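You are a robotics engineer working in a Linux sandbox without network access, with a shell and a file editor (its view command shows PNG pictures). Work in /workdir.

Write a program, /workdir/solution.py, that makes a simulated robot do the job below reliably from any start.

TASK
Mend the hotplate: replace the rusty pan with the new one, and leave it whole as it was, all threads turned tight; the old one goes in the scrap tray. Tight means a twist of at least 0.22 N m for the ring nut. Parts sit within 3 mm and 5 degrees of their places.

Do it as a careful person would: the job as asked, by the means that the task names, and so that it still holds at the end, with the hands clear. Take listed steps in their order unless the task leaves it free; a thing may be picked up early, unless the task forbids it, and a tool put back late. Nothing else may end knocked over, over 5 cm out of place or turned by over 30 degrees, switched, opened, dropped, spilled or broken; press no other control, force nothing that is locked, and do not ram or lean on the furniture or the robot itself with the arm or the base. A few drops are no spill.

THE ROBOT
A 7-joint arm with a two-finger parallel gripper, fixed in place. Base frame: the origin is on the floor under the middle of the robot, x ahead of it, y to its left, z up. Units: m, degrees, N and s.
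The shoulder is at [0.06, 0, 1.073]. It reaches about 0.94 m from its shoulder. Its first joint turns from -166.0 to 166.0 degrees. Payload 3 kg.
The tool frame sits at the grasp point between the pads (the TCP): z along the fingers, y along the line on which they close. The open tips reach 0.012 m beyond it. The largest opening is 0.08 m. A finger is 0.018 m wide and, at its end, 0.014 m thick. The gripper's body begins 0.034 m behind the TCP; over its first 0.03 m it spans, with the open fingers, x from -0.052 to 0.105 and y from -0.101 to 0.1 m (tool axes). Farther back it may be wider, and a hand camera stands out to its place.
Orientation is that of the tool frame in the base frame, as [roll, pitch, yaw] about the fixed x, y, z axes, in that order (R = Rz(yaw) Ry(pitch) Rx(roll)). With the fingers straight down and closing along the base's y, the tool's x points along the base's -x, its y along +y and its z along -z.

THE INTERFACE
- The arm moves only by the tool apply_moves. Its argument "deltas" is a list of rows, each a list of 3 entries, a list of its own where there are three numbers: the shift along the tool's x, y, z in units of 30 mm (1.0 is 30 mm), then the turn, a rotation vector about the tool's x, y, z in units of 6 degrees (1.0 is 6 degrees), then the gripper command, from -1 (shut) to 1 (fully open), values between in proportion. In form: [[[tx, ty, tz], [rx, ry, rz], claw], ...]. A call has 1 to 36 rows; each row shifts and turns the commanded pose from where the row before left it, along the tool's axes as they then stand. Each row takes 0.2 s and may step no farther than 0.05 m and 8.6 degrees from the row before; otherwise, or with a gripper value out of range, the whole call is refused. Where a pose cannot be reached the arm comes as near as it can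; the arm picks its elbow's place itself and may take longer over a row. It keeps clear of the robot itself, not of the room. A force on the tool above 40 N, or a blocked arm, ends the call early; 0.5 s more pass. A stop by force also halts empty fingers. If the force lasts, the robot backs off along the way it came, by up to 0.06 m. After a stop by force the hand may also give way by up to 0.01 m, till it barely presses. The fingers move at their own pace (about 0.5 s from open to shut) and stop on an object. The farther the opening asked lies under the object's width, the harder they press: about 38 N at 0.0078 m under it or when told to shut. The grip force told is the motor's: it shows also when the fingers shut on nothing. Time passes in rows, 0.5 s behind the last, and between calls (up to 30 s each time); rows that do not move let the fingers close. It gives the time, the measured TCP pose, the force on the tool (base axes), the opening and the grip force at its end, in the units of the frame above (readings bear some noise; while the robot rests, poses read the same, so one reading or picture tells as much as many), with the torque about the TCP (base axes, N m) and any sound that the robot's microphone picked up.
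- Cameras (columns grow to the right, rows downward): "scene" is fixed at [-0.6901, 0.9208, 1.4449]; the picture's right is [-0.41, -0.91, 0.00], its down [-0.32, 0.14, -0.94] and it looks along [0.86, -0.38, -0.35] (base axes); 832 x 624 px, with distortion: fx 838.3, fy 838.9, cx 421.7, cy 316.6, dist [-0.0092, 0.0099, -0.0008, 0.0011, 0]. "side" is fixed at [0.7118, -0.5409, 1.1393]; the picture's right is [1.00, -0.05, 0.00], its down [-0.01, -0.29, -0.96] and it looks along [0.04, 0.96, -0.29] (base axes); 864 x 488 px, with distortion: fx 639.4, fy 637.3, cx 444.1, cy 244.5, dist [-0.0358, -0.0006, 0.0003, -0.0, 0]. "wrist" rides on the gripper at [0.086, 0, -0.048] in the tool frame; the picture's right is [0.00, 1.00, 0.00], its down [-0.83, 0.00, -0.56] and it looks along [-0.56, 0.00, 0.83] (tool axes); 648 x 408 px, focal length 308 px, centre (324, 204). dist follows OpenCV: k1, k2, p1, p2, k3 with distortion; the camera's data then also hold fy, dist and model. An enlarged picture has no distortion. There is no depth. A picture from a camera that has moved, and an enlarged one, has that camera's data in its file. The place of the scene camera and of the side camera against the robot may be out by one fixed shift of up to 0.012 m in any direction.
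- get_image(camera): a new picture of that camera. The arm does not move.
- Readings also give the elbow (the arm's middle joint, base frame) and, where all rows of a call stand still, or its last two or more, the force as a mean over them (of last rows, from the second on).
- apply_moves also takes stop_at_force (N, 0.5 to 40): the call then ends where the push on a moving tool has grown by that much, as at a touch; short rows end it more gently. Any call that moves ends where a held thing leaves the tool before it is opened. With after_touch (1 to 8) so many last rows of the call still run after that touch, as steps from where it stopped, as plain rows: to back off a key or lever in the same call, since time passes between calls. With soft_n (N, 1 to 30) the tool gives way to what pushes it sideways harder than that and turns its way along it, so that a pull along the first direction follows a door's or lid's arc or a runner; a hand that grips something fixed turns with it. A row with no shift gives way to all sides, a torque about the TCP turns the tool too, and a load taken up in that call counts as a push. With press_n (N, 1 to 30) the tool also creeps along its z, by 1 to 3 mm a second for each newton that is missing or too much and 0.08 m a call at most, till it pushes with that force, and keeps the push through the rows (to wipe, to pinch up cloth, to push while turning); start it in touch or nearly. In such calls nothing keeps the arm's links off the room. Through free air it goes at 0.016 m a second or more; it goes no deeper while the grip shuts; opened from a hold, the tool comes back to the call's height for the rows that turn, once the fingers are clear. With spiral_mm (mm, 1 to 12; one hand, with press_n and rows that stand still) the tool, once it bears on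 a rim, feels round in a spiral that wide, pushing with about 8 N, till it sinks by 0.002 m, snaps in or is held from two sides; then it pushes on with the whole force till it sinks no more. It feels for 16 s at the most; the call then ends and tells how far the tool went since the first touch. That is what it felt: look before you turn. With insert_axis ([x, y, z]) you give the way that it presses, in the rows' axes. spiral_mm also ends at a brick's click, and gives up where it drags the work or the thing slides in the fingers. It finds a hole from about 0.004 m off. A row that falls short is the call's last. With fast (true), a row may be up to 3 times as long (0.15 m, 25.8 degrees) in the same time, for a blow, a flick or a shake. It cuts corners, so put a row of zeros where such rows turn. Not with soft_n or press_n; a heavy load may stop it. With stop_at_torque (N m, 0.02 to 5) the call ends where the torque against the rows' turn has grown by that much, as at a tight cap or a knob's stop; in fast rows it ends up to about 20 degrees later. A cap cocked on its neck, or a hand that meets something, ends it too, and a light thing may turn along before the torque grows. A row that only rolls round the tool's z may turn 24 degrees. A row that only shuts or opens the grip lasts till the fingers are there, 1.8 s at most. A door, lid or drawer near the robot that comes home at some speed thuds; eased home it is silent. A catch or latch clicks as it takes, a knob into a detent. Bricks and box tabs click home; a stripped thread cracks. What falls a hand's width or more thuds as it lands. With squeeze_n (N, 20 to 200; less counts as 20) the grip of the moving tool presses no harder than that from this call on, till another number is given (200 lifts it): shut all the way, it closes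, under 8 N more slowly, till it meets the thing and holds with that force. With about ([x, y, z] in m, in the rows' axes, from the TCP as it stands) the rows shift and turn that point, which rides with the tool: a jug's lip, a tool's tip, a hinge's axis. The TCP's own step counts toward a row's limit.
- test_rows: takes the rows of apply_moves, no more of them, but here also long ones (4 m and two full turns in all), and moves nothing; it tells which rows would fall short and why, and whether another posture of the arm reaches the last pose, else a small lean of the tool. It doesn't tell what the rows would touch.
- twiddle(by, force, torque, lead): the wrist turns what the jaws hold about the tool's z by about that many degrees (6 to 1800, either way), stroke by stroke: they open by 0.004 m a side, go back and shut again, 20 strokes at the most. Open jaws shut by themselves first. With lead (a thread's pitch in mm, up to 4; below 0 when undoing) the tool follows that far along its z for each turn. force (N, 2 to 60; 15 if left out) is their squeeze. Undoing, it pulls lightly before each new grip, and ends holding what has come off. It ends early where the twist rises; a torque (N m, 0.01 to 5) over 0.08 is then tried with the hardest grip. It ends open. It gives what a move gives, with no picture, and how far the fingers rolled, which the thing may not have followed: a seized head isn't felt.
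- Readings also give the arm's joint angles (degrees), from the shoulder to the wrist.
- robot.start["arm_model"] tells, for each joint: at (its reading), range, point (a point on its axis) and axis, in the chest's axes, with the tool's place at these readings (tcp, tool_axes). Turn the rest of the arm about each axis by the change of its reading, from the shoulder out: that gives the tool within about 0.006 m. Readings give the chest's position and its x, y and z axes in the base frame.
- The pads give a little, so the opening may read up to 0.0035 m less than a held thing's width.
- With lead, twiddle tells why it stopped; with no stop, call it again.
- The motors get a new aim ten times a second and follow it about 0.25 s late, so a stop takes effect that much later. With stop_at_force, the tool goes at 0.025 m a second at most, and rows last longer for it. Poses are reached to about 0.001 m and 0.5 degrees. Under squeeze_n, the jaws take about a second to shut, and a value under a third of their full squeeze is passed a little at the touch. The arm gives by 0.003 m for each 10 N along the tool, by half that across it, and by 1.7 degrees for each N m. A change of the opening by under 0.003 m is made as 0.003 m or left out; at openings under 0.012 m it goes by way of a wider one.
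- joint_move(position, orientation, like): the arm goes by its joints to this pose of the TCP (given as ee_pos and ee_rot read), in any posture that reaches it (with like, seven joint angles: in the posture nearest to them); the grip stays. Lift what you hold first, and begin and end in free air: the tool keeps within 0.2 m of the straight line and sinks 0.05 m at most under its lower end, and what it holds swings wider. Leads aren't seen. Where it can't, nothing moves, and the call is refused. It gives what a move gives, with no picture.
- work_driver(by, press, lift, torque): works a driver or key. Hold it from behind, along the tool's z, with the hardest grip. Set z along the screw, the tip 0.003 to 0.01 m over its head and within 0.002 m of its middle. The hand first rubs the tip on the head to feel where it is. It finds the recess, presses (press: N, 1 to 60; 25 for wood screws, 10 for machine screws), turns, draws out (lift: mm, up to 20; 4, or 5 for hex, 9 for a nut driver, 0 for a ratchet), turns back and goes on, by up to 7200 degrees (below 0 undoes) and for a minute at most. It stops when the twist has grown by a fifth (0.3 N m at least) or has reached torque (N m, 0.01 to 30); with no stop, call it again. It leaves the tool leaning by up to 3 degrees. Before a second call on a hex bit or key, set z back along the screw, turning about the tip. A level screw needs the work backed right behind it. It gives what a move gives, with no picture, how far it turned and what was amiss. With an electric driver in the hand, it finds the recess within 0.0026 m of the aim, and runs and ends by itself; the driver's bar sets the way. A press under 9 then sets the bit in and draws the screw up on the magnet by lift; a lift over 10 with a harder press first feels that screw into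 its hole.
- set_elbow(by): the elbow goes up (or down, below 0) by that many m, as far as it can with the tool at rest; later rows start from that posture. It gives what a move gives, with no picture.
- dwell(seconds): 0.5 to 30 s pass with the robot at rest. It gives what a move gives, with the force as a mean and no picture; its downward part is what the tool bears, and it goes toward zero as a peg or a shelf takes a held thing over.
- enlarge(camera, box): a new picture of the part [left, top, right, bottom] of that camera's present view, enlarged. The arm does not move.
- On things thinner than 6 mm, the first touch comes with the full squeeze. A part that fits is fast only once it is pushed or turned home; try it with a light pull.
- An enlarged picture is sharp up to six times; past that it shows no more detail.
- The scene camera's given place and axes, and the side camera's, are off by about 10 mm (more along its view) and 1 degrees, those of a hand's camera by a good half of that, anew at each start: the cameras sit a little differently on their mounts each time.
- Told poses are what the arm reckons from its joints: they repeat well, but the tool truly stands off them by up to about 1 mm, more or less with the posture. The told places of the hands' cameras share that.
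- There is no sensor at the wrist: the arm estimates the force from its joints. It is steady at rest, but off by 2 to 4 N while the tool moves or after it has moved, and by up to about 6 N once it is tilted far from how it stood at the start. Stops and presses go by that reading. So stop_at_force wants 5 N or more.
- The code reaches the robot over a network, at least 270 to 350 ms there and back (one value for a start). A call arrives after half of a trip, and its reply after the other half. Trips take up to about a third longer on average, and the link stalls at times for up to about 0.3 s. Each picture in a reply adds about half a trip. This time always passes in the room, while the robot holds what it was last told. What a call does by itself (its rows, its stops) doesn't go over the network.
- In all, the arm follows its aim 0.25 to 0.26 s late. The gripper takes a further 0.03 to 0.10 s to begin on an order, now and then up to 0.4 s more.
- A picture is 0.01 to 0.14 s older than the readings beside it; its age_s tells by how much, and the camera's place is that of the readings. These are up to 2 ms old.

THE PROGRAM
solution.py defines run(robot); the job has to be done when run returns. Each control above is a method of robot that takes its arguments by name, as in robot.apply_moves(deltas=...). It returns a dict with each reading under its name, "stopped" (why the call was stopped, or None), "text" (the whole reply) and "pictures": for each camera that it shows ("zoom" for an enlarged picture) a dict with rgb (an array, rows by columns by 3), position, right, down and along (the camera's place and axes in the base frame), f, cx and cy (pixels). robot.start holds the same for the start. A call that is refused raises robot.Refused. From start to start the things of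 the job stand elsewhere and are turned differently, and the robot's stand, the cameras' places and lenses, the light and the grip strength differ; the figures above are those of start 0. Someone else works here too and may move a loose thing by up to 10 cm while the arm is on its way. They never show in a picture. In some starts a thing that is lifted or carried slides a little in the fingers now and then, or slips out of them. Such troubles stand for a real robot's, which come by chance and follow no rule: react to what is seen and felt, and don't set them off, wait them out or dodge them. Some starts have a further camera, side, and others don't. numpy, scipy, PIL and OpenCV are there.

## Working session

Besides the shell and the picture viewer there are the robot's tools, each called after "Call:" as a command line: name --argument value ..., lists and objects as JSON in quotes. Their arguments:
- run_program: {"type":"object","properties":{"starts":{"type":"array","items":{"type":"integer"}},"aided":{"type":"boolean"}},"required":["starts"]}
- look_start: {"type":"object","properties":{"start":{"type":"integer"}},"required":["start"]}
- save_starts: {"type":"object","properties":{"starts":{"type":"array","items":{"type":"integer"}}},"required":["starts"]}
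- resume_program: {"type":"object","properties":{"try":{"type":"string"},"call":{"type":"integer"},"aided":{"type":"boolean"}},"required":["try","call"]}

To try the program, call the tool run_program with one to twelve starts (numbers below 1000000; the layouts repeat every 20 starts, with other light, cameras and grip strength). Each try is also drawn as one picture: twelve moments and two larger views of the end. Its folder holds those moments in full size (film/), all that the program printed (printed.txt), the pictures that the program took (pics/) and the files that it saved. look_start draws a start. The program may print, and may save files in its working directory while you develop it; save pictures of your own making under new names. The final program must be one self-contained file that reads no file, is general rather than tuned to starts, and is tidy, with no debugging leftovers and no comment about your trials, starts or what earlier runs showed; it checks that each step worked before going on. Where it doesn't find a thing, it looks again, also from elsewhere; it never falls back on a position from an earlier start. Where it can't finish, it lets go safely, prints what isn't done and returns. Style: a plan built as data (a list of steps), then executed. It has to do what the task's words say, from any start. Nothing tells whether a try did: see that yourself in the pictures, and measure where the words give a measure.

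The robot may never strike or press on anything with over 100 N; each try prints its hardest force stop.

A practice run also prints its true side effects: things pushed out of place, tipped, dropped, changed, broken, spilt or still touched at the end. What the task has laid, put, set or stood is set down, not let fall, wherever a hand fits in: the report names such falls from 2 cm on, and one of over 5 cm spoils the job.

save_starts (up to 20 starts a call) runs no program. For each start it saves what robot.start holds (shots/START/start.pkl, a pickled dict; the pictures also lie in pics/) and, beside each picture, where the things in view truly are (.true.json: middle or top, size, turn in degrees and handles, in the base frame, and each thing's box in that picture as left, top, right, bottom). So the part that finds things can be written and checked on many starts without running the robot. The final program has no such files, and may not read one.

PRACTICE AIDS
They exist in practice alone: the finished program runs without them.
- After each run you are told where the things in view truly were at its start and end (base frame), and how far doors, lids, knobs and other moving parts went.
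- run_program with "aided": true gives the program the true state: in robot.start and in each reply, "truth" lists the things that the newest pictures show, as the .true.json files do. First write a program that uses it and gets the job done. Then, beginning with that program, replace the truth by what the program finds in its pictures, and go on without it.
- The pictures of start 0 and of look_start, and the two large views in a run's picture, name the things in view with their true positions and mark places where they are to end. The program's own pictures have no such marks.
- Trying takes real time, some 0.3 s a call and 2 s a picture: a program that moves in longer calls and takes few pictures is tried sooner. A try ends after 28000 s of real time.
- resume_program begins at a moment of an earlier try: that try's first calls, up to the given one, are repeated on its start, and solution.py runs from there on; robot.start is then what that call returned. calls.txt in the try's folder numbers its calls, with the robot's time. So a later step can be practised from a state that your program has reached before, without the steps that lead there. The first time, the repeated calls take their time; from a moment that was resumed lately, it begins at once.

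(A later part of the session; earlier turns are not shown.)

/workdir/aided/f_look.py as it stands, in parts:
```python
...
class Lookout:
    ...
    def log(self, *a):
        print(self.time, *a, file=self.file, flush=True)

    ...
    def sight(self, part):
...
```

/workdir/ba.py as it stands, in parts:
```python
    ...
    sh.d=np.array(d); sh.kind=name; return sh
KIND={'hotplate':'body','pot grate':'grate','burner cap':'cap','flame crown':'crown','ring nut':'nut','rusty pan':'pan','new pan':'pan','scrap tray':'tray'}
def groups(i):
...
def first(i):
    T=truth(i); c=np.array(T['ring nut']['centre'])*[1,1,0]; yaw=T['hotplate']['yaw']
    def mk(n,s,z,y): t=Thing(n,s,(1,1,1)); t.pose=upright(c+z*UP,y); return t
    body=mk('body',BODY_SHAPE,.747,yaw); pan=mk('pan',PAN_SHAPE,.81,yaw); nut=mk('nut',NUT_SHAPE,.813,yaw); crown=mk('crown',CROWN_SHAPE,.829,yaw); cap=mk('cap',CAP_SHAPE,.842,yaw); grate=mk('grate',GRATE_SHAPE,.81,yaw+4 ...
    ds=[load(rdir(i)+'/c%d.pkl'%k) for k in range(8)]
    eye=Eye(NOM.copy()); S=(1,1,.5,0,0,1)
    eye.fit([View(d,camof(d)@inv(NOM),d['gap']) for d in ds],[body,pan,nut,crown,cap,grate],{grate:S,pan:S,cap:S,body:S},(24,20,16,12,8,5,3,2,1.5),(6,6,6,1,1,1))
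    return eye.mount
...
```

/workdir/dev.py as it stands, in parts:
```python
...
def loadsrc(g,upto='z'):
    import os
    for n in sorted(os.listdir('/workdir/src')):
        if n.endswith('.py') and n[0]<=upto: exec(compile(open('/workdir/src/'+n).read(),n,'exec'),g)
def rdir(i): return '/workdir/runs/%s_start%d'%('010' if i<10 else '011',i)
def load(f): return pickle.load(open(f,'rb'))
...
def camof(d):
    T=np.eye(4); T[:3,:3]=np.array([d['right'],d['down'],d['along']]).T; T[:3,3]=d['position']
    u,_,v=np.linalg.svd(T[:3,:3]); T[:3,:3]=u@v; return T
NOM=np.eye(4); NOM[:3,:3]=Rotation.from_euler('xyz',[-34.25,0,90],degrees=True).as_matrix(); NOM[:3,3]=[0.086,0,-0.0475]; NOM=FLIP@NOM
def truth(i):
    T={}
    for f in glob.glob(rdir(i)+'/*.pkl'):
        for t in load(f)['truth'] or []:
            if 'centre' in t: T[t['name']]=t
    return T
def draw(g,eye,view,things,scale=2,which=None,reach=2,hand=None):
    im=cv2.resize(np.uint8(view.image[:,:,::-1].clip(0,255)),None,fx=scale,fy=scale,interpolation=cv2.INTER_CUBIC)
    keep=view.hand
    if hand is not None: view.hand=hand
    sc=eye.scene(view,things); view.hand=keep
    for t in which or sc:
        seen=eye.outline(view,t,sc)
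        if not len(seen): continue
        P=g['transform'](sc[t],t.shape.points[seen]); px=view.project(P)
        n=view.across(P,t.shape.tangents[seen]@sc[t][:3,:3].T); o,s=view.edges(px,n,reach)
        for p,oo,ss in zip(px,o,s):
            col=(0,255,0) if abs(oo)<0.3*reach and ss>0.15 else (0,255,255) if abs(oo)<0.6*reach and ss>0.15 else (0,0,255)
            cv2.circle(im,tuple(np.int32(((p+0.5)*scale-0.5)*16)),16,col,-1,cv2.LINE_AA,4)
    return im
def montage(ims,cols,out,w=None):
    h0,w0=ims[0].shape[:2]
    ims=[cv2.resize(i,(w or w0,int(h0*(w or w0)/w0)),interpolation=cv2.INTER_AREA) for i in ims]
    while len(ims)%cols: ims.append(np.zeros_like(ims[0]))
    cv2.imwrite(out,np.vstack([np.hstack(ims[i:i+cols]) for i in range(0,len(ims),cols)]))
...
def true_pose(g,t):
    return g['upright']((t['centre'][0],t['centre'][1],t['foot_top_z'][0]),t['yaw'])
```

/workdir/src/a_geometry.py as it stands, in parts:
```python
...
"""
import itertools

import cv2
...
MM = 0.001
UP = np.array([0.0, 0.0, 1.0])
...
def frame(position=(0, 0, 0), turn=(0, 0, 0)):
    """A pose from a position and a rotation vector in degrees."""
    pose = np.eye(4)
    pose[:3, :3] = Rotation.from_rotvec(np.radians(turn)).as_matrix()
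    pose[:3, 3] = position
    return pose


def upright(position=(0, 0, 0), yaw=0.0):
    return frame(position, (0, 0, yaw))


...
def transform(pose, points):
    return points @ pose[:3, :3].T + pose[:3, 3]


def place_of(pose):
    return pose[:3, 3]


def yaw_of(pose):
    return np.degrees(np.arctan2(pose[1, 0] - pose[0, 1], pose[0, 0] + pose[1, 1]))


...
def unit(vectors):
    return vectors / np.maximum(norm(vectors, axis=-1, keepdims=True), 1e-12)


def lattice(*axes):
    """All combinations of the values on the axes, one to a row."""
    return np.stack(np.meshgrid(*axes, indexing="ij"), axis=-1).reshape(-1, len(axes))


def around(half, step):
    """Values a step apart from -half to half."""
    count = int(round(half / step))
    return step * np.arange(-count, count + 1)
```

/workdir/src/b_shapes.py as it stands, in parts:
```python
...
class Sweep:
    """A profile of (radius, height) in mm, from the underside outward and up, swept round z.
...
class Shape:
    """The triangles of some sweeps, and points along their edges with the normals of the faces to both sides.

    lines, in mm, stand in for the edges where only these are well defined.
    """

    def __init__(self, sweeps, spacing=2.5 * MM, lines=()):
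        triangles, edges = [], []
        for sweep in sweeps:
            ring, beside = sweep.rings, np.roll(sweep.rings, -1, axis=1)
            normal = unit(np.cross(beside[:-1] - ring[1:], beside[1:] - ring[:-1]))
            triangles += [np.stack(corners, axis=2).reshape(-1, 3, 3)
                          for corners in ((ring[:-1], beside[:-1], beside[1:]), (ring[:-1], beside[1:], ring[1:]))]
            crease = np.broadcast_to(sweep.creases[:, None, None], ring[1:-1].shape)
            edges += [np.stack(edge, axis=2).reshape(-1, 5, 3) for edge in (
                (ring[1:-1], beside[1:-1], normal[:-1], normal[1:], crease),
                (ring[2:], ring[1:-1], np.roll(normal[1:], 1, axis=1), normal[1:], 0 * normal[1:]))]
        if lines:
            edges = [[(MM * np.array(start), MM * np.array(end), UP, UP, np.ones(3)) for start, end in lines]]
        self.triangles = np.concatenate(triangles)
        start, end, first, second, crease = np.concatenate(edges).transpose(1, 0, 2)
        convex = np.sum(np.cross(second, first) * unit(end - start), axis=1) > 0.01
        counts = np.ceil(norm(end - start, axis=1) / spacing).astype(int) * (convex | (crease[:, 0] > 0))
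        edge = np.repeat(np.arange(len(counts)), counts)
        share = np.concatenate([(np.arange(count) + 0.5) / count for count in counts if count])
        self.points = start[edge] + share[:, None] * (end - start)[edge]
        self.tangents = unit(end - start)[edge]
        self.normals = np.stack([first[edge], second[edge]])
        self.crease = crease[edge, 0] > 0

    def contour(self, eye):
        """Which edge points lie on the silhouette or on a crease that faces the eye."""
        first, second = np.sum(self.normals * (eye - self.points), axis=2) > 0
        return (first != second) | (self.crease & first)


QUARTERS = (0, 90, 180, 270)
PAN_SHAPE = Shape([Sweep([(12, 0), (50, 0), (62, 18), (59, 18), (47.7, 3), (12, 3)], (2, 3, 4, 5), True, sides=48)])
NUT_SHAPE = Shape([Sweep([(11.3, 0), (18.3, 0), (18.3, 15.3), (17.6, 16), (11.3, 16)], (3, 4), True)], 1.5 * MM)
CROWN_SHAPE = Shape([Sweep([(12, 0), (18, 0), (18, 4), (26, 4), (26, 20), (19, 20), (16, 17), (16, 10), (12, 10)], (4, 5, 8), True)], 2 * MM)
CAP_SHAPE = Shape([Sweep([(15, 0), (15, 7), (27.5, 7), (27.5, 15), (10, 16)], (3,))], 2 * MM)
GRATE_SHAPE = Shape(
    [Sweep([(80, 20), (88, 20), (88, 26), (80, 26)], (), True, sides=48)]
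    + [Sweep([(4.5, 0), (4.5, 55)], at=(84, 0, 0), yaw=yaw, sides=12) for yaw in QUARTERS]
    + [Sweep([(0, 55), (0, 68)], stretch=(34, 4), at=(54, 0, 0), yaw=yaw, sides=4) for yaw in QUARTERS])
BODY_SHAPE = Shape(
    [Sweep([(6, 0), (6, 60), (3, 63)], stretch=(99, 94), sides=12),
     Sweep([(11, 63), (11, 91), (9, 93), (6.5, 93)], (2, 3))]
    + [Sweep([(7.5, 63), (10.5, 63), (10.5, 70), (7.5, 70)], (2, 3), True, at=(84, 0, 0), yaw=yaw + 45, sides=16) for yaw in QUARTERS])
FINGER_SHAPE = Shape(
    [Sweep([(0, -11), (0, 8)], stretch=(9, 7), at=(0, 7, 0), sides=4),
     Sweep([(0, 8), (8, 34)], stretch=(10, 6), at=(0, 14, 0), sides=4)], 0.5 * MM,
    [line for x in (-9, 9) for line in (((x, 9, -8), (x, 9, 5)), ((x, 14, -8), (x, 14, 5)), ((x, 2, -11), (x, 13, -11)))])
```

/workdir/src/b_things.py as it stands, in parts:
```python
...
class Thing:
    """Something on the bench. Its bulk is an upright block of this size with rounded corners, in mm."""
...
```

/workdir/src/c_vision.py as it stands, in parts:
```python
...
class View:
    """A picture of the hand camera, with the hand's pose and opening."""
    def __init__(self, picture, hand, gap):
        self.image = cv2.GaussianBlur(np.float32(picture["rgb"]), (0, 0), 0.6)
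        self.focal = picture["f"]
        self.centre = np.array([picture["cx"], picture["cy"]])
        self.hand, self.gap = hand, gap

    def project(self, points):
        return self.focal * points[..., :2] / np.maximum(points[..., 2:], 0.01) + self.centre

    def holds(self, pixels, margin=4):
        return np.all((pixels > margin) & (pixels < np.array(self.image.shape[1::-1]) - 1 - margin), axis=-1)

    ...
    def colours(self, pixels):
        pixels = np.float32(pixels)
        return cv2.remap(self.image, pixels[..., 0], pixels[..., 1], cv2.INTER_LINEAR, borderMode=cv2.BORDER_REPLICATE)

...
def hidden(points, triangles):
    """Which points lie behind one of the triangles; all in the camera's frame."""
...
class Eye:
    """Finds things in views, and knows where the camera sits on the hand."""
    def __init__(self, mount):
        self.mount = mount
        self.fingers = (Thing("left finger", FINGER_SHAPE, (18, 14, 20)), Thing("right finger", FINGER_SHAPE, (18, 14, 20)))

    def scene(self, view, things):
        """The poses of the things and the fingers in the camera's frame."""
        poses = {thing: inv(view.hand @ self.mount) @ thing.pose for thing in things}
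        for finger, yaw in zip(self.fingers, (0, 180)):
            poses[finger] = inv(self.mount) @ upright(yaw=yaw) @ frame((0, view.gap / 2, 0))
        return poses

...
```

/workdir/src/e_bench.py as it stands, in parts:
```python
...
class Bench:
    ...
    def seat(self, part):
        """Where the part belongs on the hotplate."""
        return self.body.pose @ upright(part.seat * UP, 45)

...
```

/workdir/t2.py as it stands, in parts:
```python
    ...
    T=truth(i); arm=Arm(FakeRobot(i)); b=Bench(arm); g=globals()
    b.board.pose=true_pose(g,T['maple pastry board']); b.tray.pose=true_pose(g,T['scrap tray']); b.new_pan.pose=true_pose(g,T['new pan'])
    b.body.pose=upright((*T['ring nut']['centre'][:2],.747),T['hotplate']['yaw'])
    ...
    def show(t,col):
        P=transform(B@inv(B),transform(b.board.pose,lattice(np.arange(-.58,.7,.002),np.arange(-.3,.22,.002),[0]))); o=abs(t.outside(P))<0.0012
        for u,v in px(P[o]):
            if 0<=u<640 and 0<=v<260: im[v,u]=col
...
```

View /tmp/a.png

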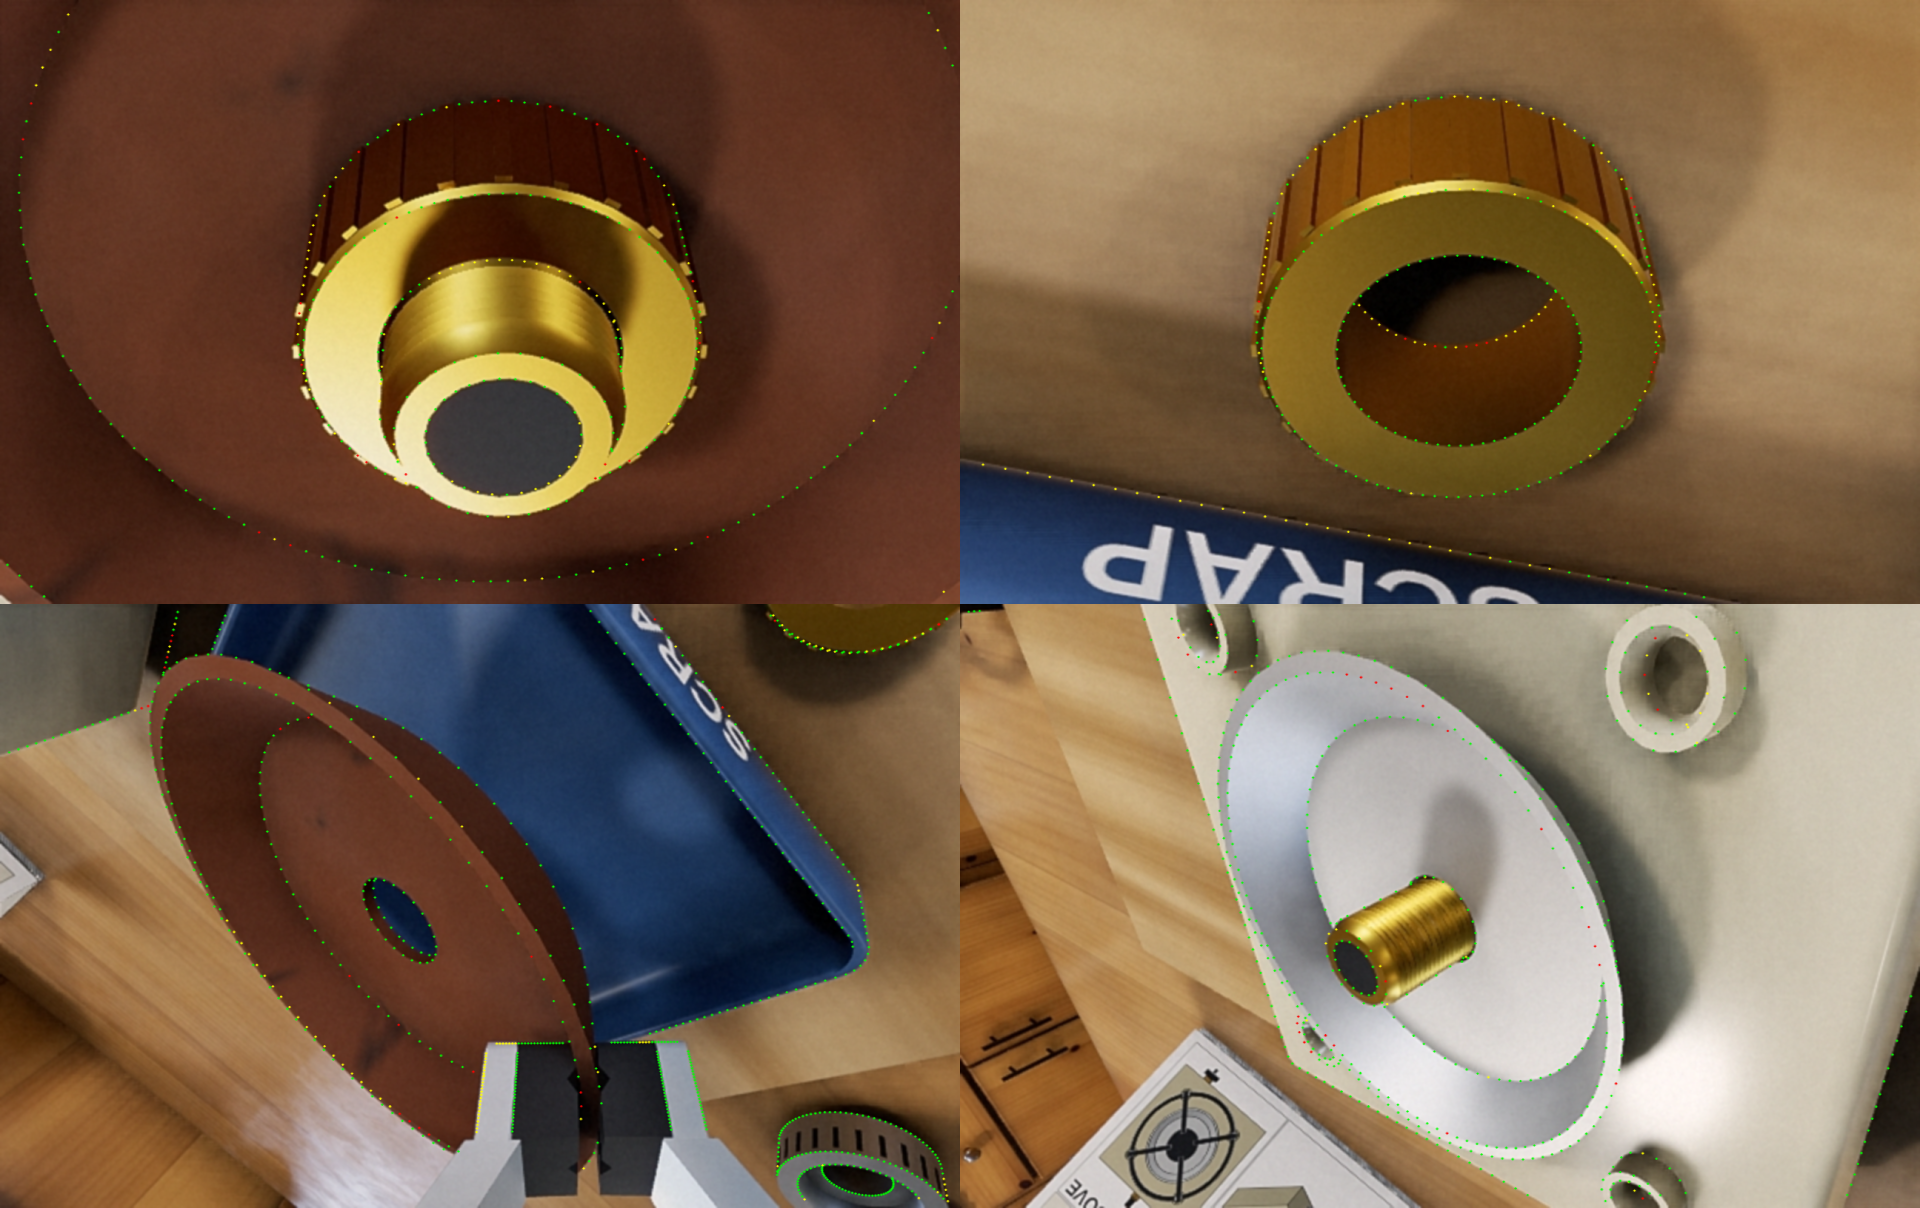

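```bash
cd /workdir && python - <<'E'
s=open('src/b_shapes.py').read()
a=s.index('QUARTERS = ')
s=s[:a]+'''QUARTERS = (0, 90, 180, 270)
PAN_SHAPE = Shape([Sweep([(11.8, 0), (49.9, 0), (63, 18), (59.3, 18), (48.4, 3), (11.8, 3)], (2, 3, 4, 5), True, sides=48)])
NUT_SHAPE = Shape([Sweep([(11.4, 0), (18.4, 0), (19.1, 1), (19.1, 15), (18.4, 16.3), (11.4, 16.3)], (1, 4, 5), True)], 1.5)
CROWN_SHAPE = Shape([Sweep([(11.6, 1), (17, 0), (17, 5), (27, 5), (27, 20), (19.9, 20), (18.7, 12), (11.6, 12)],
                           (1, 3, 4, 5, 7), True)], 2)
CAP_SHAPE = Shape([Sweep([(17, 0), (17, 6.8), (28, 6.8), (28, 14.6), (10, 16)], (0, 2, 3))], 2)
GRATE_SHAPE = Shape(
    [Sweep([(83.8, 22.7), (91.5, 22.7), (91.5, 27.9), (83.8, 27.9)], (), True, sides=48)]
    + [Sweep([(2.5, -0.5), (4.9, 3), (4.9, 55)], at=(88, 0, 0), yaw=yaw, sides=12) for yaw in QUARTERS]
    + [Sweep([(0, 54.2), (0, 67.4)], stretch=(36.1, 3.65), at=(56.9, 0, 0), yaw=yaw, sides=4) for yaw in QUARTERS])
BODY_SHAPE = Shape(
    [Sweep([(6.5, 4), (6.5, 59.4), (2.9, 63)], stretch=(98.45, 93.45), sides=12),
     Sweep([(11, 63), (11, 89.8), (9.6, 93.2), (6.8, 93.2)], (2, 3))]
    + [Sweep([(7.75, 63), (10.5, 63), (10.5, 71), (7.75, 71)], (2, 3), True, at=(88, 0, 0), yaw=yaw + 45, sides=16)
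       for yaw in QUARTERS])
TRAY_SHAPE = Shape([Sweep([(9.2, 3), (10, 24), (6.9, 24), (6.9, 4)], stretch=(69.9, 64.9), sides=16)])
BOARD_SHAPE = Shape([Sweep([(0, 0), (0, 11.5)], (1,), stretch=(360, 165), sides=4)], 5)
FINGER_SHAPE = Shape(
    [Sweep([(0, -9), (0, 8)], stretch=(8.8, 7.2), at=(0, 7.2, 0), sides=4),
     Sweep([(0, 8), (9, 34)], stretch=(10, 6), at=(0, 14, 0), sides=4)], 0.5,
    [((-8.8, y, -7), (-8.8, y, 5)) for y in (9.4, 14.35)] + [((-9.5, 2, -9), (-9.5, 13, -9))])
'''
s=s.replace("def __init__(self, sweeps, spacing=2.5 * MM, lines=()):","def __init__(self, sweeps, spacing=2.5, lines=()):").replace("axis=1) / spacing)","axis=1) / spacing / MM)")
s=s.replace('''        self.crease = crease[edge, 0] > 0
''','''        self.crease = crease[edge, 0] > 0
        a, b, c = self.triangles.transpose(1, 0, 2)
        areas, chance = np.cross(b - a, c - a), np.random.default_rng(0)
        faces = chance.choice(len(areas), 300, p=norm(areas, axis=1) / norm(areas, axis=1).sum())
        self.spots = np.einsum("nk,nkj->nj", chance.dirichlet((2, 2, 2), len(faces)), self.triangles[faces])
        self.spot_normals = unit(areas[faces])
''')
s=s.replace('''        return (first != second) | (self.crease & first)
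''','''        return (first != second) | (self.crease & first)

    def face(self, eye):
        """Which spots of the surface face the eye squarely."""
        return np.sum(self.spot_normals * unit(eye - self.spots), axis=1) > 0.45
''')
open('src/b_shapes.py','w').write(s)
s=open('src/c_vision.py').read()
s=s.replace("poses[finger] = inv(self.mount) @ upright(yaw=yaw) @ frame((0, view.gap / 2, 0))","poses[finger] = inv(self.mount) @ upright(yaw=yaw) @ frame((0, view.gap / 2, 0))")
open('src/c_vision.py','w').write(s)
E
cat > col.py <<'E'
from dev import *
loadsrc(globals(),'c')
M=load('ba.pkl')['M']
SH={'hotplate':BODY_SHAPE,'pot grate':GRATE_SHAPE,'burner cap':CAP_SHAPE,'flame crown':CROWN_SHAPE,'ring nut':NUT_SHAPE,'rusty pan':PAN_SHAPE,'new pan':PAN_SHAPE,'scrap tray':TRAY_SHAPE,'maple pastry board':BOARD_SHAPE}
C={k:[] for k in list(SH)+['table','floor']}
for i in range(20):
    eye=Eye(M[i]); T0=truth(i); ds=[]
    for k in ('o0','o1','o2','c0','c2'):
        d=load(rdir(i)+'/%s.pkl'%k); d['hand']=camof(d)@inv(NOM); d['held']=None; d['T']=T0; d['o']=k; ds.append(d)
    for r in glob.glob('runs/021_start%d'%i)+glob.glob('runs/016_start%d'%i):
        for f in sorted(glob.glob(r+'/v*.pkl')):
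            d=load(f)
            if d['label'].startswith('sight'): d['rgb']=cv2.imread(f[:-3]+'png')[:,:,::-1]; d['T']={t['name']:t for t in d['truth'] if 'centre' in t}; ds.append(d)
    for d in ds:
        v=View(d,d['hand'],d['gap']); things=[]
        for n,t in d['T'].items():
            if n in SH: th=Thing(n,SH[n],(1,1,1)); th.pose=upright((*t['centre'][:2],t['foot_top_z'][0]),t['yaw']+45*(n=='pot grate')); things.append(th)
        sc=eye.scene(v,things); tri=np.concatenate([transform(p,t.shape.triangles) for t,p in sc.items()])
        for t in things:
            p=transform(sc[t],t.shape.spots[t.shape.face(place_of(inv(sc[t])))]); p=p[v.holds(v.project(p))]
            if len(p): p=p[~hidden(p,tri)]
            if len(p): C[t.name]+=[(i,*c) for c in v.colours(v.project(p)[None])[0]]
            if t.name.startswith('maple') and d.get('o','c')[0]=='o':
                for n,q in (('table',np.r_[lattice(np.linspace(.38,.6,6),np.linspace(-.15,.15,6),[0]),lattice(np.linspace(-.48,-.38,4),np.linspace(-.15,.15,6),[0])]),('floor',lattice(np.linspace(-.5,.5,12),np.linspace(-.6,-.32,6),[0]))):
                    p=transform(sc[t],q); p=p[v.holds(v.project(p))]
                    if len(p): p=p[~hidden(p,tri)]
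                    if len(p): C[n]+=[(i,*c) for c in v.colours(v.project(p)[None])[0]]
im=np.full((900,1800,3),255,np.uint8); cols=[(120,200,200),(0,0,0),(90,90,90),(255,0,255),(0,200,255),(0,0,200),(255,200,0),(255,0,0),(0,200,0),(0,120,255),(60,90,30)]
for (n,c),col in zip(C.items(),cols):
    c=np.array(c); l=np.log(c[:,1:]+10); f=np.c_[l[:,0]-l[:,1],l[:,2]-l[:,1],c[:,1:].max(1)]
    print('%-20s'%n,len(c),*[np.round(np.percentile(f[:,k],[2,10,50,90,98]),2 if k<2 else 0) for k in range(3)])
    for q in f[np.random.permutation(len(f))[:1500]]:
        cv2.circle(im,(int(400+q[0]*500),int(300-q[1]*300)),1,col,-1); cv2.circle(im,(int(950+q[2]*3.2),int(300-q[1]*300)),1,col,-1)
    cv2.putText(im,n,(10,20+22*cols.index(col)),0,.6,col,2)
cv2.imwrite('/tmp/a.png',im)
E
export OMP_NUM_THREADS=1 OPENBLAS_NUM_THREADS=1; python col.py
```

```text
hotplate             9655 [-0.03 -0.02  0.01  0.08  0.15] [-0.28 -0.2  -0.1  -0.04  0.01] [ 45.  91. 181. 226. 253.]
pot grate            11565 [-0.11 -0.08 -0.01  0.15  0.29] [-0.33 -0.16  0.01  0.12  0.16] [  7.  12.  39. 105. 189.]
burner cap           21840 [-0.12 -0.1  -0.04  0.04  0.17] [-0.14 -0.02  0.08  0.14  0.17] [11. 24. 44. 69. 90.]
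flame crown          6374 [-0.12 -0.09 -0.02  0.18  0.31] [-0.36 -0.18  0.04  0.11  0.15] [ 21.  41.  99. 214. 247.]
ring nut             5607 [-0.    0.05  0.26  0.69  0.9 ] [-1.54 -1.34 -0.95 -0.11  0.06] [ 25.  37. 108. 238. 255.]
rusty pan            18763 [0.06 0.38 0.5  0.59 0.66] [-0.44 -0.39 -0.29 -0.18  0.04] [ 24.  42.  77. 116. 141.]
new pan              25803 [-0.07 -0.05 -0.02  0.02  0.08] [-0.1  -0.04  0.02  0.05  0.08] [114. 156. 206. 242. 255.]
scrap tray           15554 [-0.66 -0.57 -0.43 -0.22  0.07] [-0.01  0.28  0.41  0.53  0.6 ] [ 32.  64. 121. 160. 181.]
maple pastry board   9850 [0.03 0.09 0.15 0.24 0.29] [-0.49 -0.41 -0.29 -0.19 -0.05] [ 54. 126. 183. 213. 230.]
table                2371 [0.14 0.17 0.22 0.28 0.33] [-0.55 -0.51 -0.43 -0.37 -0.31] [109. 158. 182. 209. 226.]
floor                1463 [-0.02  0.19  0.26  0.35  0.4 ] [-0.49 -0.43 -0.32 -0.21  0.03] [ 43.  76. 107. 137. 158.]
```

View /tmp/a.png

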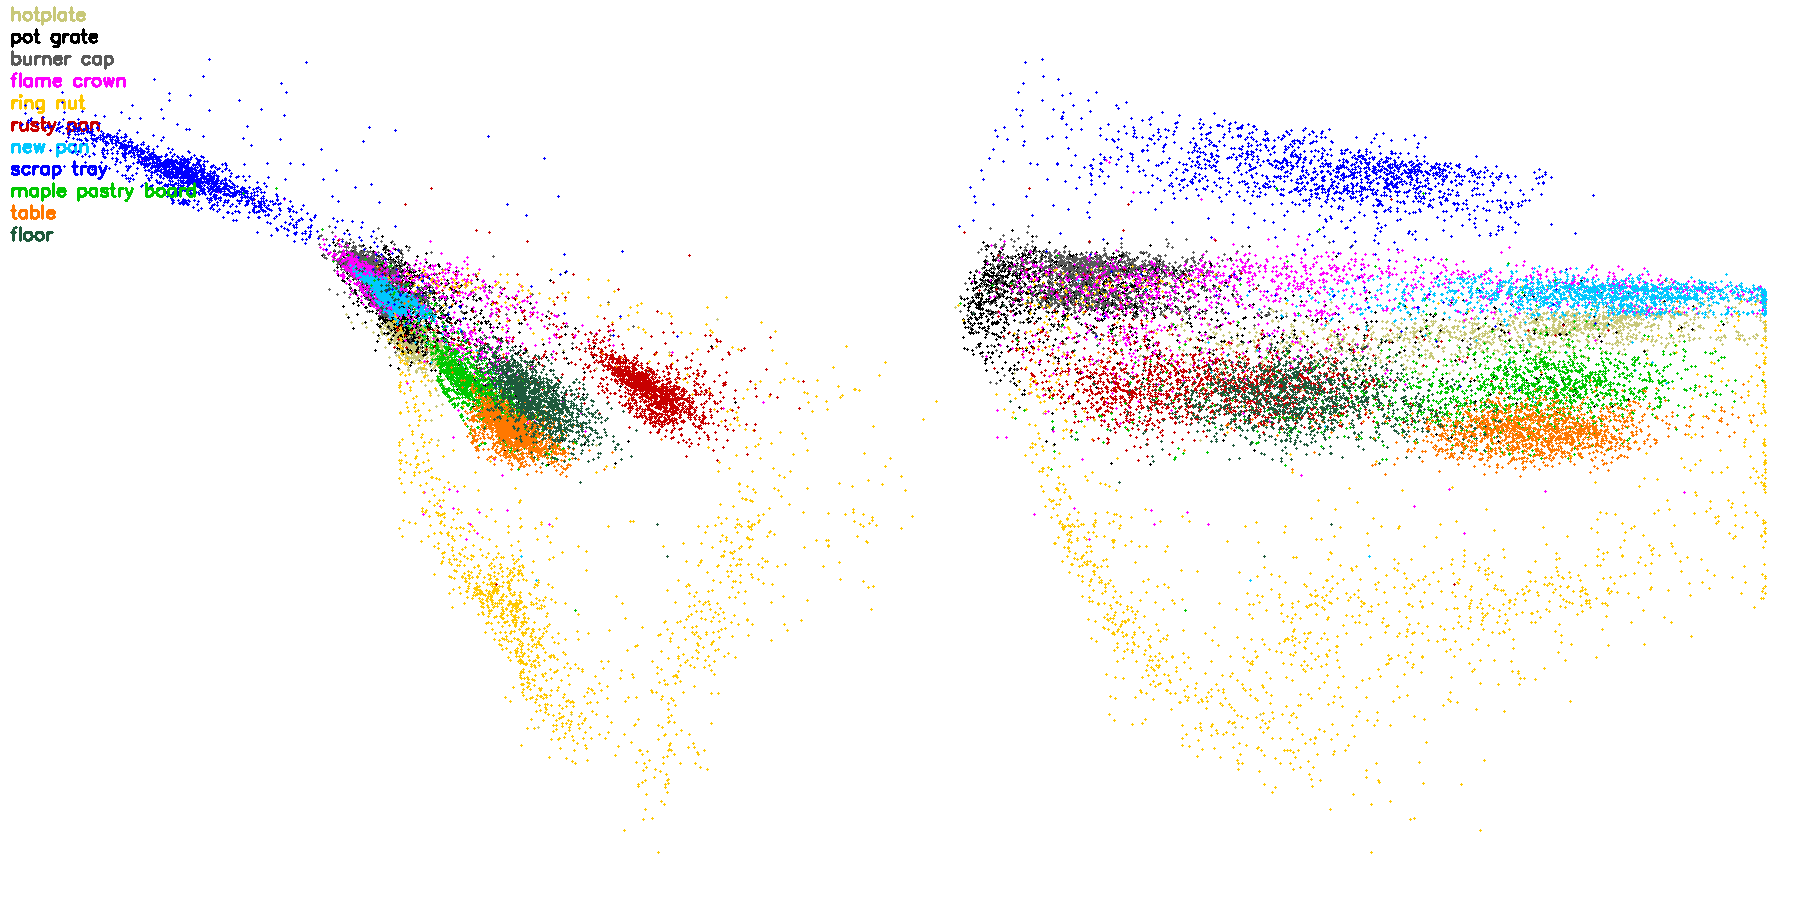

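```bash
cd /workdir && mkdir -p old && cp -r src old/src2 && cp -r aided old/ && python - <<'E'
s=open('src/b_shapes.py').read()
a=s.index('FINGER_SHAPE = ')
s=s[:a]+'''

def fingers_shape(gap):
    """The two fingers, whose dark pads show sharp seams against their white backs."""
    half = gap / MM / 2
    return Shape(
        [Sweep([(0, -9), (0, 8)], stretch=(8.8, 4.7), at=(0, side * (half + 4.7), 0), sides=4) for side in (-1, 1)]
        + [Sweep([(0, -9), (0, 8), (9, 34)], stretch=(8.8, 2.5), at=(0, side * (half + 11.9), 0), sides=4) for side in (-1, 1)], 0.5,
        [((-8.8, side * (half + y), -7), (-8.8, side * (half + y), 5)) for side in (-1, 1) for y in (9.4, 14.35)]
        + [((-9.5, side * (half + 2), -9), (-9.5, side * (half + 13), -9)) for side in (-1, 1)])
'''
s=s.replace('''        a, b, c = self.triangles.transpose(1, 0, 2)
''','''        skin = np.concatenate(triangles[:2])
        a, b, c = skin.transpose(1, 0, 2)
''').replace("self.triangles[faces])","skin[faces])")
s=s.replace('''    """The triangles of some sweeps, and points along their edges with the normals of the faces to both sides.

    lines, in mm, stand in for the edges where only these are well defined.
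''','''    """The triangles of some sweeps, points along their edges, and spots on the first sweep's surface.

    The points lie spacing mm apart. lines, in mm, stand in for the edges where only these are well defined.
''')
open('src/b_shapes.py','w').write(s)
s=open('src/a_geometry.py').read()
s=s.replace("import itertools\n","import functools\nimport itertools\n")
open('src/a_geometry.py','w').write(s)
E
cat > src/b_things.py <<'E'


# ------------------------------------------------------------------------------------------ things

# A colour is a range each for log(red / green), log(blue / green) and the brightness.
DARK = ((-0.25, 0.2), (-0.25, 0.3), (0, 90))
STEEL = ((-0.2, 0.1), (-0.13, 0.22), (70, 400))
CREAM = ((-0.08, 0.11), (-0.28, 0.02), (70, 400))
RUST = ((0.37, 0.9), (-0.6, -0.08), (15, 200))
BRASS = ((-0.1, 1.2), (-3.0, -0.62), (25, 400))
BLUE = ((-1.2, -0.15), (0.2, 1.2), (25, 400))
WOOD = ((0.03, 0.36), (-0.62, -0.13), (110, 400))


class Thing:
    """Something on the bench; its pose is None till it is found.

    Its bulk is a block of this size with rounded corners, in mm. A hollow one has only a wall and a floor,
    and may flare toward its rim. period is the turn after which it looks the same; round things have none.
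    """

    def __init__(self, name, size, corner=0.0, shape=None, colour=None, period=None, wall=None, flare=0.0):
        self.name, self.shape, self.colour, self.period, self.pose = name, shape, colour, period, None
        self.half, self.height, self.corner = MM * np.array(size[:2]) / 2, MM * size[2], MM * corner
        self.wall, self.flare = wall and MM * wall, flare

    @property
    def middle(self):
        return transform(self.pose, self.height / 2 * UP)

    @property
    def top(self):
        return self.middle[2] + self.height / 2 * abs(self.pose[2, 2]) + self.half[0] * norm(self.pose[2, :2])

    def lowest(self, pose):
        """The height of the thing's lowest point, were it at this pose."""
        return transform(pose, self.shape.points)[:, 2].min()

    def beyond(self, local):
        excess = abs(local[..., :2]) - self.half + self.corner
        return norm(np.maximum(excess, 0), axis=-1) + np.minimum(excess.max(axis=-1), 0) - self.corner

    def outside(self, points):
        """How far the points lie outside the block, seen from above."""
        return self.beyond(transform(inv(upright(self.middle, yaw_of(self.pose))), points))

    def clearance(self, points):
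        """How far the points keep from the thing; heights are known better, so they count double."""
        local = transform(inv(self.pose), points)
        under_rim = self.height - local[..., 2]
        sideways = self.beyond(local) + self.flare * np.clip(under_rim, 0, self.height)
        if self.wall:
            sideways = np.maximum(sideways, np.minimum(-sideways - self.wall, 2 * (local[..., 2] - self.wall)))
        return np.maximum(sideways, 2 * np.maximum(-under_rim, -local[..., 2]))


class Part(Thing):
    """A thing that the hand moves.

    seat is its height in mm over the hotplate's foot, and entry the length of its way down into that seat.
    grips are poses of the hand in its frame; width is the opening in mm that holds it, and opening the one that takes it in.
    """

    def __init__(self, name, diameter, height, shape, colour, seat, entry, grips, width, opening, **build):
        super().__init__(name, (diameter, diameter, height), diameter / 2, shape, colour, **build)
        self.seat, self.entry, self.grips, self.width, self.opening = MM * seat, MM * entry, grips, MM * width, MM * opening
E
cat > src/c_vision.py <<'E'


# ------------------------------------------------------------------------------------------ vision

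FIXED = (0, 0, 0, 0, 0, 0)
VIEW_SPREAD = (0.4, 0.4, 0.4, 0.06, 0.06, 0.06)
EDGE_NOISE, CLEAR_EDGE, DIRECTIONS = 1.5, 0.6, 12


class View:
    """A picture of the hand camera, with the hand's pose and opening."""

    def __init__(self, picture, hand, gap):
        self.image = cv2.GaussianBlur(np.float32(picture["rgb"]), (0, 0), 0.6)
        self.focal, self.centre = picture["f"], np.array([picture["cx"], picture["cy"]])
        self.size = np.array(self.image.shape[1::-1])
        self.hand, self.colour_maps = hand, {}
        self.fingers = Thing("fingers", (0, 0, 0), shape=fingers_shape(gap), colour=DARK)

    def project(self, points):
        return self.focal * points[..., :2] / np.maximum(points[..., 2:], 0.01) + self.centre

    def holds(self, points):
        pixels = self.project(points)
        return np.all((pixels > 4) & (pixels < self.size - 5), axis=-1) & (points[..., 2] > 0.01)

    def across(self, points, tangents):
        """The unit normals, in the picture, of edges through these points."""
        along = unit(self.project(points + 1e-5 * tangents) - self.project(points))
        return along[..., ::-1] * (-1, 1)

    def cells(self, points):
        """The rows and columns at which the points show."""
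        pixels = np.clip(self.project(points) + 0.5, 0, self.size - 1).astype(int)
        return pixels[..., 1], pixels[..., 0]

    def colour_map(self, colour):
        """How well each pixel fits the colour, from 0 to 1."""
        if colour not in self.colour_maps:
            red, green, blue = np.log(self.image + 10).transpose(2, 0, 1)
            measures = (red - green, blue - green, self.image.max(axis=2))
            inside = [np.minimum(measure - low, high - measure) / soft
                      for measure, (low, high), soft in zip(measures, colour, (0.08, 0.08, 25))]
            self.colour_maps[colour] = np.clip(0.5 + np.min(inside, axis=0), 0, 1)
        return self.colour_maps[colour]

    @functools.cached_property
    def edge_maps(self):
        """For each direction, how clearly an edge runs across it at or beside each pixel, from 0 to 1."""
        down, right = np.gradient(np.sqrt(self.image + 10), axis=(0, 1))
        whole = np.sum(down ** 2 + right ** 2, axis=2)
        maps = []
        for angle in np.arange(DIRECTIONS) * np.pi / DIRECTIONS:
            part = np.sum((np.cos(angle) * right + np.sin(angle) * down) ** 2, axis=2)
            clear = np.float32(np.minimum(np.sqrt(part) / CLEAR_EDGE, 1) * (part / (whole + 1e-6)) ** 4)
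            maps.append(np.pad(cv2.GaussianBlur(cv2.dilate(clear, None), (0, 0), 0.8)[1:-1, 1:-1], 1))
        return np.array(maps)

    def edges(self, pixels, normals, reach):
        """For each pixel, the offset along its normal to the likeliest edge within reach, and that edge's strength."""
        steps = around(reach + 1.5, 0.5)
        line = pixels[:, None] + steps[:, None] * normals[:, None]
        lines = [np.float32(line + side * normals[:, None, ::-1] * (-1, 1)) for side in (-1.5, 0, 1.5)]
        profile = np.mean([cv2.remap(self.image, at, None, cv2.INTER_LINEAR, borderMode=cv2.BORDER_REPLICATE) for at in lines], axis=0)
        profile = np.sqrt(profile + 10)
        slope = norm(profile[:, 2:] - profile[:, :-2], axis=2)
        before, here, after = slope[:, :-2], slope[:, 1:-1], slope[:, 2:]
        peaks = here * (here >= before) * (here > after)
        best = np.argmax(np.sqrt(peaks) * np.exp(-(steps[2:-2] / reach) ** 2), axis=1)
        before, here, after, strength = (part[np.arange(len(best)), best] for part in (before, here, after, peaks))
        fine = 0.25 * (after - before) / np.maximum(2 * here - before - after, 1e-6)
        return steps[2:-2][best] + np.clip(fine, -0.25, 0.25), strength


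class Screen:
    """The faces that some things turn to the camera; scene gives their poses in its frame."""

    def __init__(self, scene):
        corners = np.concatenate([transform(pose, thing.shape.triangles) for thing, pose in scene.items()])
        a, b, c = np.float32(corners).transpose(1, 0, 2)
        normal = unit(np.cross(b - a, c - a))
        offset = np.sum(normal * a, axis=1)
        self.normals, self.offsets = normal[offset < 0], offset[offset < 0, None]
        self.sides = [np.cross(start, end)[offset < 0] for start, end in ((a, b), (b, c), (c, a))]

    def hides(self, points):
        rays = np.float32(points).T
        covered = self.normals @ rays < self.offsets - 0.4 * MM
        for side in self.sides:
            covered &= side @ rays <= 0
        return covered.any(axis=0)


def thinned(numbers, most):
    return numbers[np.linspace(0, len(numbers) - 1, min(most, len(numbers))).astype(int)]


def twist(points, pull):
    """How errors that grow along pull at these points grow with a small shift and turn of their frame."""
    return np.column_stack([pull, np.cross(points, pull)])


class Eye:
    """Finds things in views, and knows where the camera sits on the hand."""

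    def __init__(self, mount, things):
        self.mount, self.things = mount, things

    def camera(self, view):
        return view.hand @ self.mount

    def scene(self, view, without=None):
        """The poses of the fingers and of all found things in the camera's frame."""
        poses = {thing: inv(self.camera(view)) @ thing.pose for thing in self.things if thing.pose is not None}
        poses[view.fingers] = inv(self.mount)
        return {thing: pose for thing, pose in poses.items() if thing is not without}

    def outline(self, view, thing, pose, screen, most):
        """The points of the thing's outline that a view shows, their normals there, and their share of the whole."""
        shape = thing.shape
        numbers = thinned(np.flatnonzero(shape.contour(place_of(inv(pose)))), most)
        numbers = numbers[~Screen({thing: pose}).hides(transform(pose, shape.points[numbers]))]
        points = transform(pose, shape.points[numbers])
        seen = view.holds(points) & ~screen.hides(points)
        return points[seen], view.across(points, shape.tangents[numbers] @ pose[:3, :3].T)[seen], seen.sum() / max(len(seen), 1)

    def shown(self, view, thing):
        """The share of the thing's outline that the view ought to show."""
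        return self.outline(view, thing, inv(self.camera(view)) @ thing.pose, Screen(self.scene(view, thing)), 100)[2]

    def search(self, views, thing, poses, shifts=np.zeros((1, 3))):
        """Tries the thing at these poses, each moved by all the shifts; gives for each its best score and pose, the best first.

        A score, from 0 to 1, says how well edges lie under the thing's outline and its colour within.
        """
        others = [self.scene(view, thing) for view in views]
        screens = [Screen(scene or {view.fingers: frame(-UP)}) for view, scene in zip(views, others)]
        found = []
        for pose in poses:
            scores, shares = np.zeros(len(shifts)), 0.0
            for view, screen in zip(views, screens):
                camera = self.camera(view)
                at, moved = inv(camera) @ pose, (shifts @ camera[:3, :3])[:, None]
                spots = transform(at, thing.shape.spots[thing.shape.face(place_of(inv(at)))][:40])
                spots = spots[view.holds(spots)]
                spots = spots[~screen.hides(spots)]
                colour = view.colour_map(thing.colour)[view.cells(spots + moved)].sum(axis=1) / max(len(spots), 1)
                likely = colour > 0.25
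                if likely.any():
                    points, normals, share = self.outline(view, thing, at, screen, 120)
                    directions = np.round(np.arctan2(normals[:, 1], normals[:, 0]) / np.pi * DIRECTIONS).astype(int) % DIRECTIONS
                    edges = view.edge_maps[(directions, *view.cells(points + moved[likely]))].sum(axis=1) / max(len(points), 1)
                    scores[likely] += share * edges * np.minimum(colour[likely] / 0.7, 1)
                    shares += share
                else:
                    shares += len(spots) > 0
            found.append((scores.max() / max(shares, 0.4), frame(shifts[np.argmax(scores)]) @ pose))
        return sorted(found, key=lambda one: -one[0])

    def score(self, views, thing):
        return self.search(views, thing, [thing.pose])[0][0]

    def fit(self, views, spreads, reaches, mount_spread=FIXED, pivot=None):
        """Moves the things in spreads, and the mount, till their outlines lie on the edges in the views.

        A spread says how far a pose may be off, as three shifts in mm and three turns in degrees: about
        the thing's own axes, or about those of the pivot. Edges are sought within each of the reaches in turn.
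        """
        things = list(spreads)
        scales = np.array([*spreads.values(), mount_spread] + [VIEW_SPREAD if len(views) > 1 else FIXED] * len(views), float)
        scales = scales * np.repeat([MM, np.radians(1)], 3)
        pivots = [thing.pose if pivot is None else pivot for thing in things]
        offsets = [inv(about) @ thing.pose for about, thing in zip(pivots, things)]
        mount, hands, unknown = self.mount, [view.hand for view in views], np.zeros(scales.size)
        for reach in reaches:
            matches = [(number, slot, *match) for number, view in enumerate(views)
                       for slot, thing in enumerate(things + [view.fingers] * any(mount_spread))
                       for match in self.matches(view, thing, reach)]
            for _ in range(3):
                matrix, vector = np.eye(scales.size), unknown.copy()
                for number, slot, local, pixels, normals, strengths in matches:
                    view, on_bench = views[number], slot < len(things)
                    pose = inv(self.camera(view)) @ things[slot].pose if on_bench else inv(self.mount)
                    points = transform(pose, local)
                    errors = np.sum((view.project(points) - pixels) * normals, axis=1)
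                    pull = np.column_stack([normals, -np.sum(normals * points[:, :2], axis=1) / points[:, 2]]) * view.focal / points[:, 2:]
                    slopes = np.zeros((len(local), *scales.shape))
                    slopes[:, len(things)] = -twist(points, pull)
                    if on_bench:
                        slopes[:, slot] = twist(transform(offsets[slot], local), pull @ (pose @ inv(offsets[slot]))[:3, :3])
                        slopes[:, len(things) + 1 + number] = -twist(transform(self.mount, points), pull @ self.mount[:3, :3].T)
                    slopes = (slopes * scales).reshape(len(local), -1)
                    weights = (np.minimum(strengths / CLEAR_EDGE, 1) / (1 + (errors / (0.4 * reach)) ** 2) / EDGE_NOISE) ** 2
                    matrix += slopes.T @ (slopes * weights[:, None])
                    vector += slopes.T @ (errors * weights)
                unknown -= np.linalg.solve(matrix, vector)
                steps = [frame(step[:3], np.degrees(step[3:])) for step in unknown.reshape(-1, 6) * scales]
                for thing, about, step, offset in zip(things, pivots, steps, offsets):
                    thing.pose = about @ step @ offset
                self.mount = mount @ steps[len(things)]
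                for view, hand, step in zip(views, hands, steps[len(things) + 1:]):
                    view.hand = hand @ step
        for view, hand in zip(views, hands):
            view.hand = hand

    def matches(self, view, thing, reach):
        """Points of the thing's outline, in its own frame, with the edges found near them; nothing if it is out of sight."""
        scene = self.scene(view)
        pose = scene.pop(thing)
        points, normals, _ = self.outline(view, thing, pose, Screen(scene), 400)
        if len(points) > 8:
            offsets, strengths = view.edges(view.project(points), normals, reach)
            yield transform(inv(pose), points), view.project(points) + offsets[:, None] * normals, normals, strengths
E
python - <<'E'
s=open('/workdir/dev.py').read()
a=s.index('def draw('); b=s.index('def montage')
s=s[:a]+'''def draw(g,eye,view,which=None,scale=2,reach=2):
    im=cv2.resize(np.uint8(view.image[:,:,::-1].clip(0,255)),None,fx=scale,fy=scale,interpolation=cv2.INTER_CUBIC)
    sc=eye.scene(view)
    for t in which or sc:
        if t not in sc: continue
        for loc,px,n,s in eye.matches(view,t,reach):
            p0=view.project(g['transform'](sc[t],loc)); o=np.linalg.norm(px-p0,axis=1)
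            for p,oo,ss in zip(p0,o,s):
                col=(0,255,0) if oo<0.4*reach and ss>0.15 else (0,255,255) if oo<0.7*reach and ss>0.15 else (0,0,255)
                cv2.circle(im,tuple(np.int32(((p+0.5)*scale-0.5)*16)),18,col,-1,cv2.LINE_AA,4)
    return im
'''+s[b:]
open('/workdir/dev.py','w').write(s)
E
cat > t3.py <<'E'
from dev import *
loadsrc(globals(),'c')
np.set_printoptions(precision=2,suppress=True,linewidth=200)
M=load('ba.pkl')['M']
for i in range(20):
    T=truth(i); c=np.array(T['ring nut']['centre'])*[1,1,0]; yaw=T['hotplate']['yaw']
    grate=Thing('grate',(1,1,1),shape=GRATE_SHAPE,colour=DARK)
    eye=Eye(NOM.copy(),[grate])
    d=load(rdir(i)+'/o0.pkl'); v=View(d,camof(d)@inv(NOM),d['gap'])
    t=time.time()
    r=eye.search([v],v.fingers,[v.hand@frame(s) for s in lattice(*[around(10*MM,5*MM)]*3)],lattice(*[around(2.4*MM,0.6*MM)]*3))
    eye.mount=inv(r[0][1])@v.hand@eye.mount
    t1=time.time()-t; t=time.time()
    cam=eye.camera(v)
    rays=np.column_stack([(lattice(np.arange(20,648,36),np.arange(20,408,36))-v.centre)/v.focal,np.ones(18*11)])@cam[:3,:3].T
    poses=[upright(place_of(cam)+ray*(z-cam[2,3])/ray[2]) for z in np.arange(.66,1.0,.025) for ray in rays if ray[2]<-.5]
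    g=eye.search([v],grate,poses,lattice(around(.036,.004),around(.036,.004),[0]))
    far=[s for s,p in g if norm(place_of(p)[:2]-c[:2])>.1][0]
    print(i,round(r[0][0],2),(place_of(eye.mount)-place_of(M[i]))/MM,round(t1,1),'|',round(g[0][0],2),round(far,2),(place_of(g[0][1])-c-.81*UP)/MM,len(poses),round(time.time()-t,1))
E
export OMP_NUM_THREADS=1 OPENBLAS_NUM_THREADS=1; python t3.py
```

```text
0 0.99 [ 0.05  0.11 -0.4 ] 0.6 | 0.84 0.5 [ 2.17 -2.59  0.  ] 2772 1.7
1 0.91 [ 0.56  2.63 -0.32] 0.5 | 0.91 0.56 [  1.67 -11.01   0.  ] 2772 1.9
2 0.94 [0.4  0.63 0.67] 0.5 | 0.86 0.54 [-1.4 -9.6  0. ] 2772 1.9
3 0.85 [ 6.81 -4.74 -9.33] 0.6 | 0.71 0.39 [1.72 3.21 0.  ] 2772 1.7
4 0.96 [0.54 0.35 0.62] 0.4 | 0.9 0.34 [-3.41 -4.35  0.  ] 2772 1.7
5 0.95 [-0.75 -0.16  0.54] 0.4 | 0.9 0.57 [-2.31  0.09  0.  ] 2772 1.7
6 0.98 [-0.41  1.23  0.2 ] 0.4 | 0.89 0.72 [ 4.34 -6.64  0.  ] 2772 1.9
7 0.97 [-0.07  1.26  0.16] 0.5 | 0.89 0.51 [ 0.65 -4.6   0.  ] 2772 1.9
8 0.96 [ 0.22 -0.1  -0.09] 0.5 | 0.8 0.45 [ 1.2 -2.7  0. ] 2772 1.6
9 0.98 [0.25 0.47 0.78] 0.4 | 0.8 0.71 [ 0.96 -0.15  0.  ] 2772 1.8
10 0.97 [-0.1  -0.14 -0.1 ] 0.5 | 0.79 0.54 [2.01 6.36 0.  ] 2772 1.8
11 0.94 [-6.44  0.84  2.32] 0.4 | 0.78 0.48 [ 8.07 -0.29  0.  ] 2772 1.7
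12 0.91 [-0.1   0.61  0.28] 0.4 | 0.66 0.58 [-7.11 -4.83  0.  ] 2772 1.7
13 0.93 [-3.94  0.22  2.28] 0.5 | 0.83 0.28 [-1.12 -4.89  0.  ] 2772 1.6
14 0.99 [-2.18  0.53  2.16] 0.6 | 0.79 0.6 [ 0.94 -7.71  0.  ] 2772 1.7
15 0.99 [-5.44 -0.08  3.08] 0.4 | 0.9 0.56 [-1.22  1.79  0.  ] 2772 1.7
16 0.96 [4.31 1.65 0.02] 0.5 | 0.84 0.58 [-3.5 -6.5  0. ] 2772 2.0
17 0.89 [12.78 -9.25 -7.59] 0.6 | 0.88 0.54 [-3.41 -2.31  0.  ] 2772 1.9
18 0.93 [-5.66 -0.42  1.85] 0.5 | 0.88 0.66 [-4.87  2.87  0.  ] 2772 1.8
19 0.98 [-5.74  0.92  2.67] 0.5 | 0.87 0.5 [-0.66 -4.12  0.  ] 2772 2.0
```

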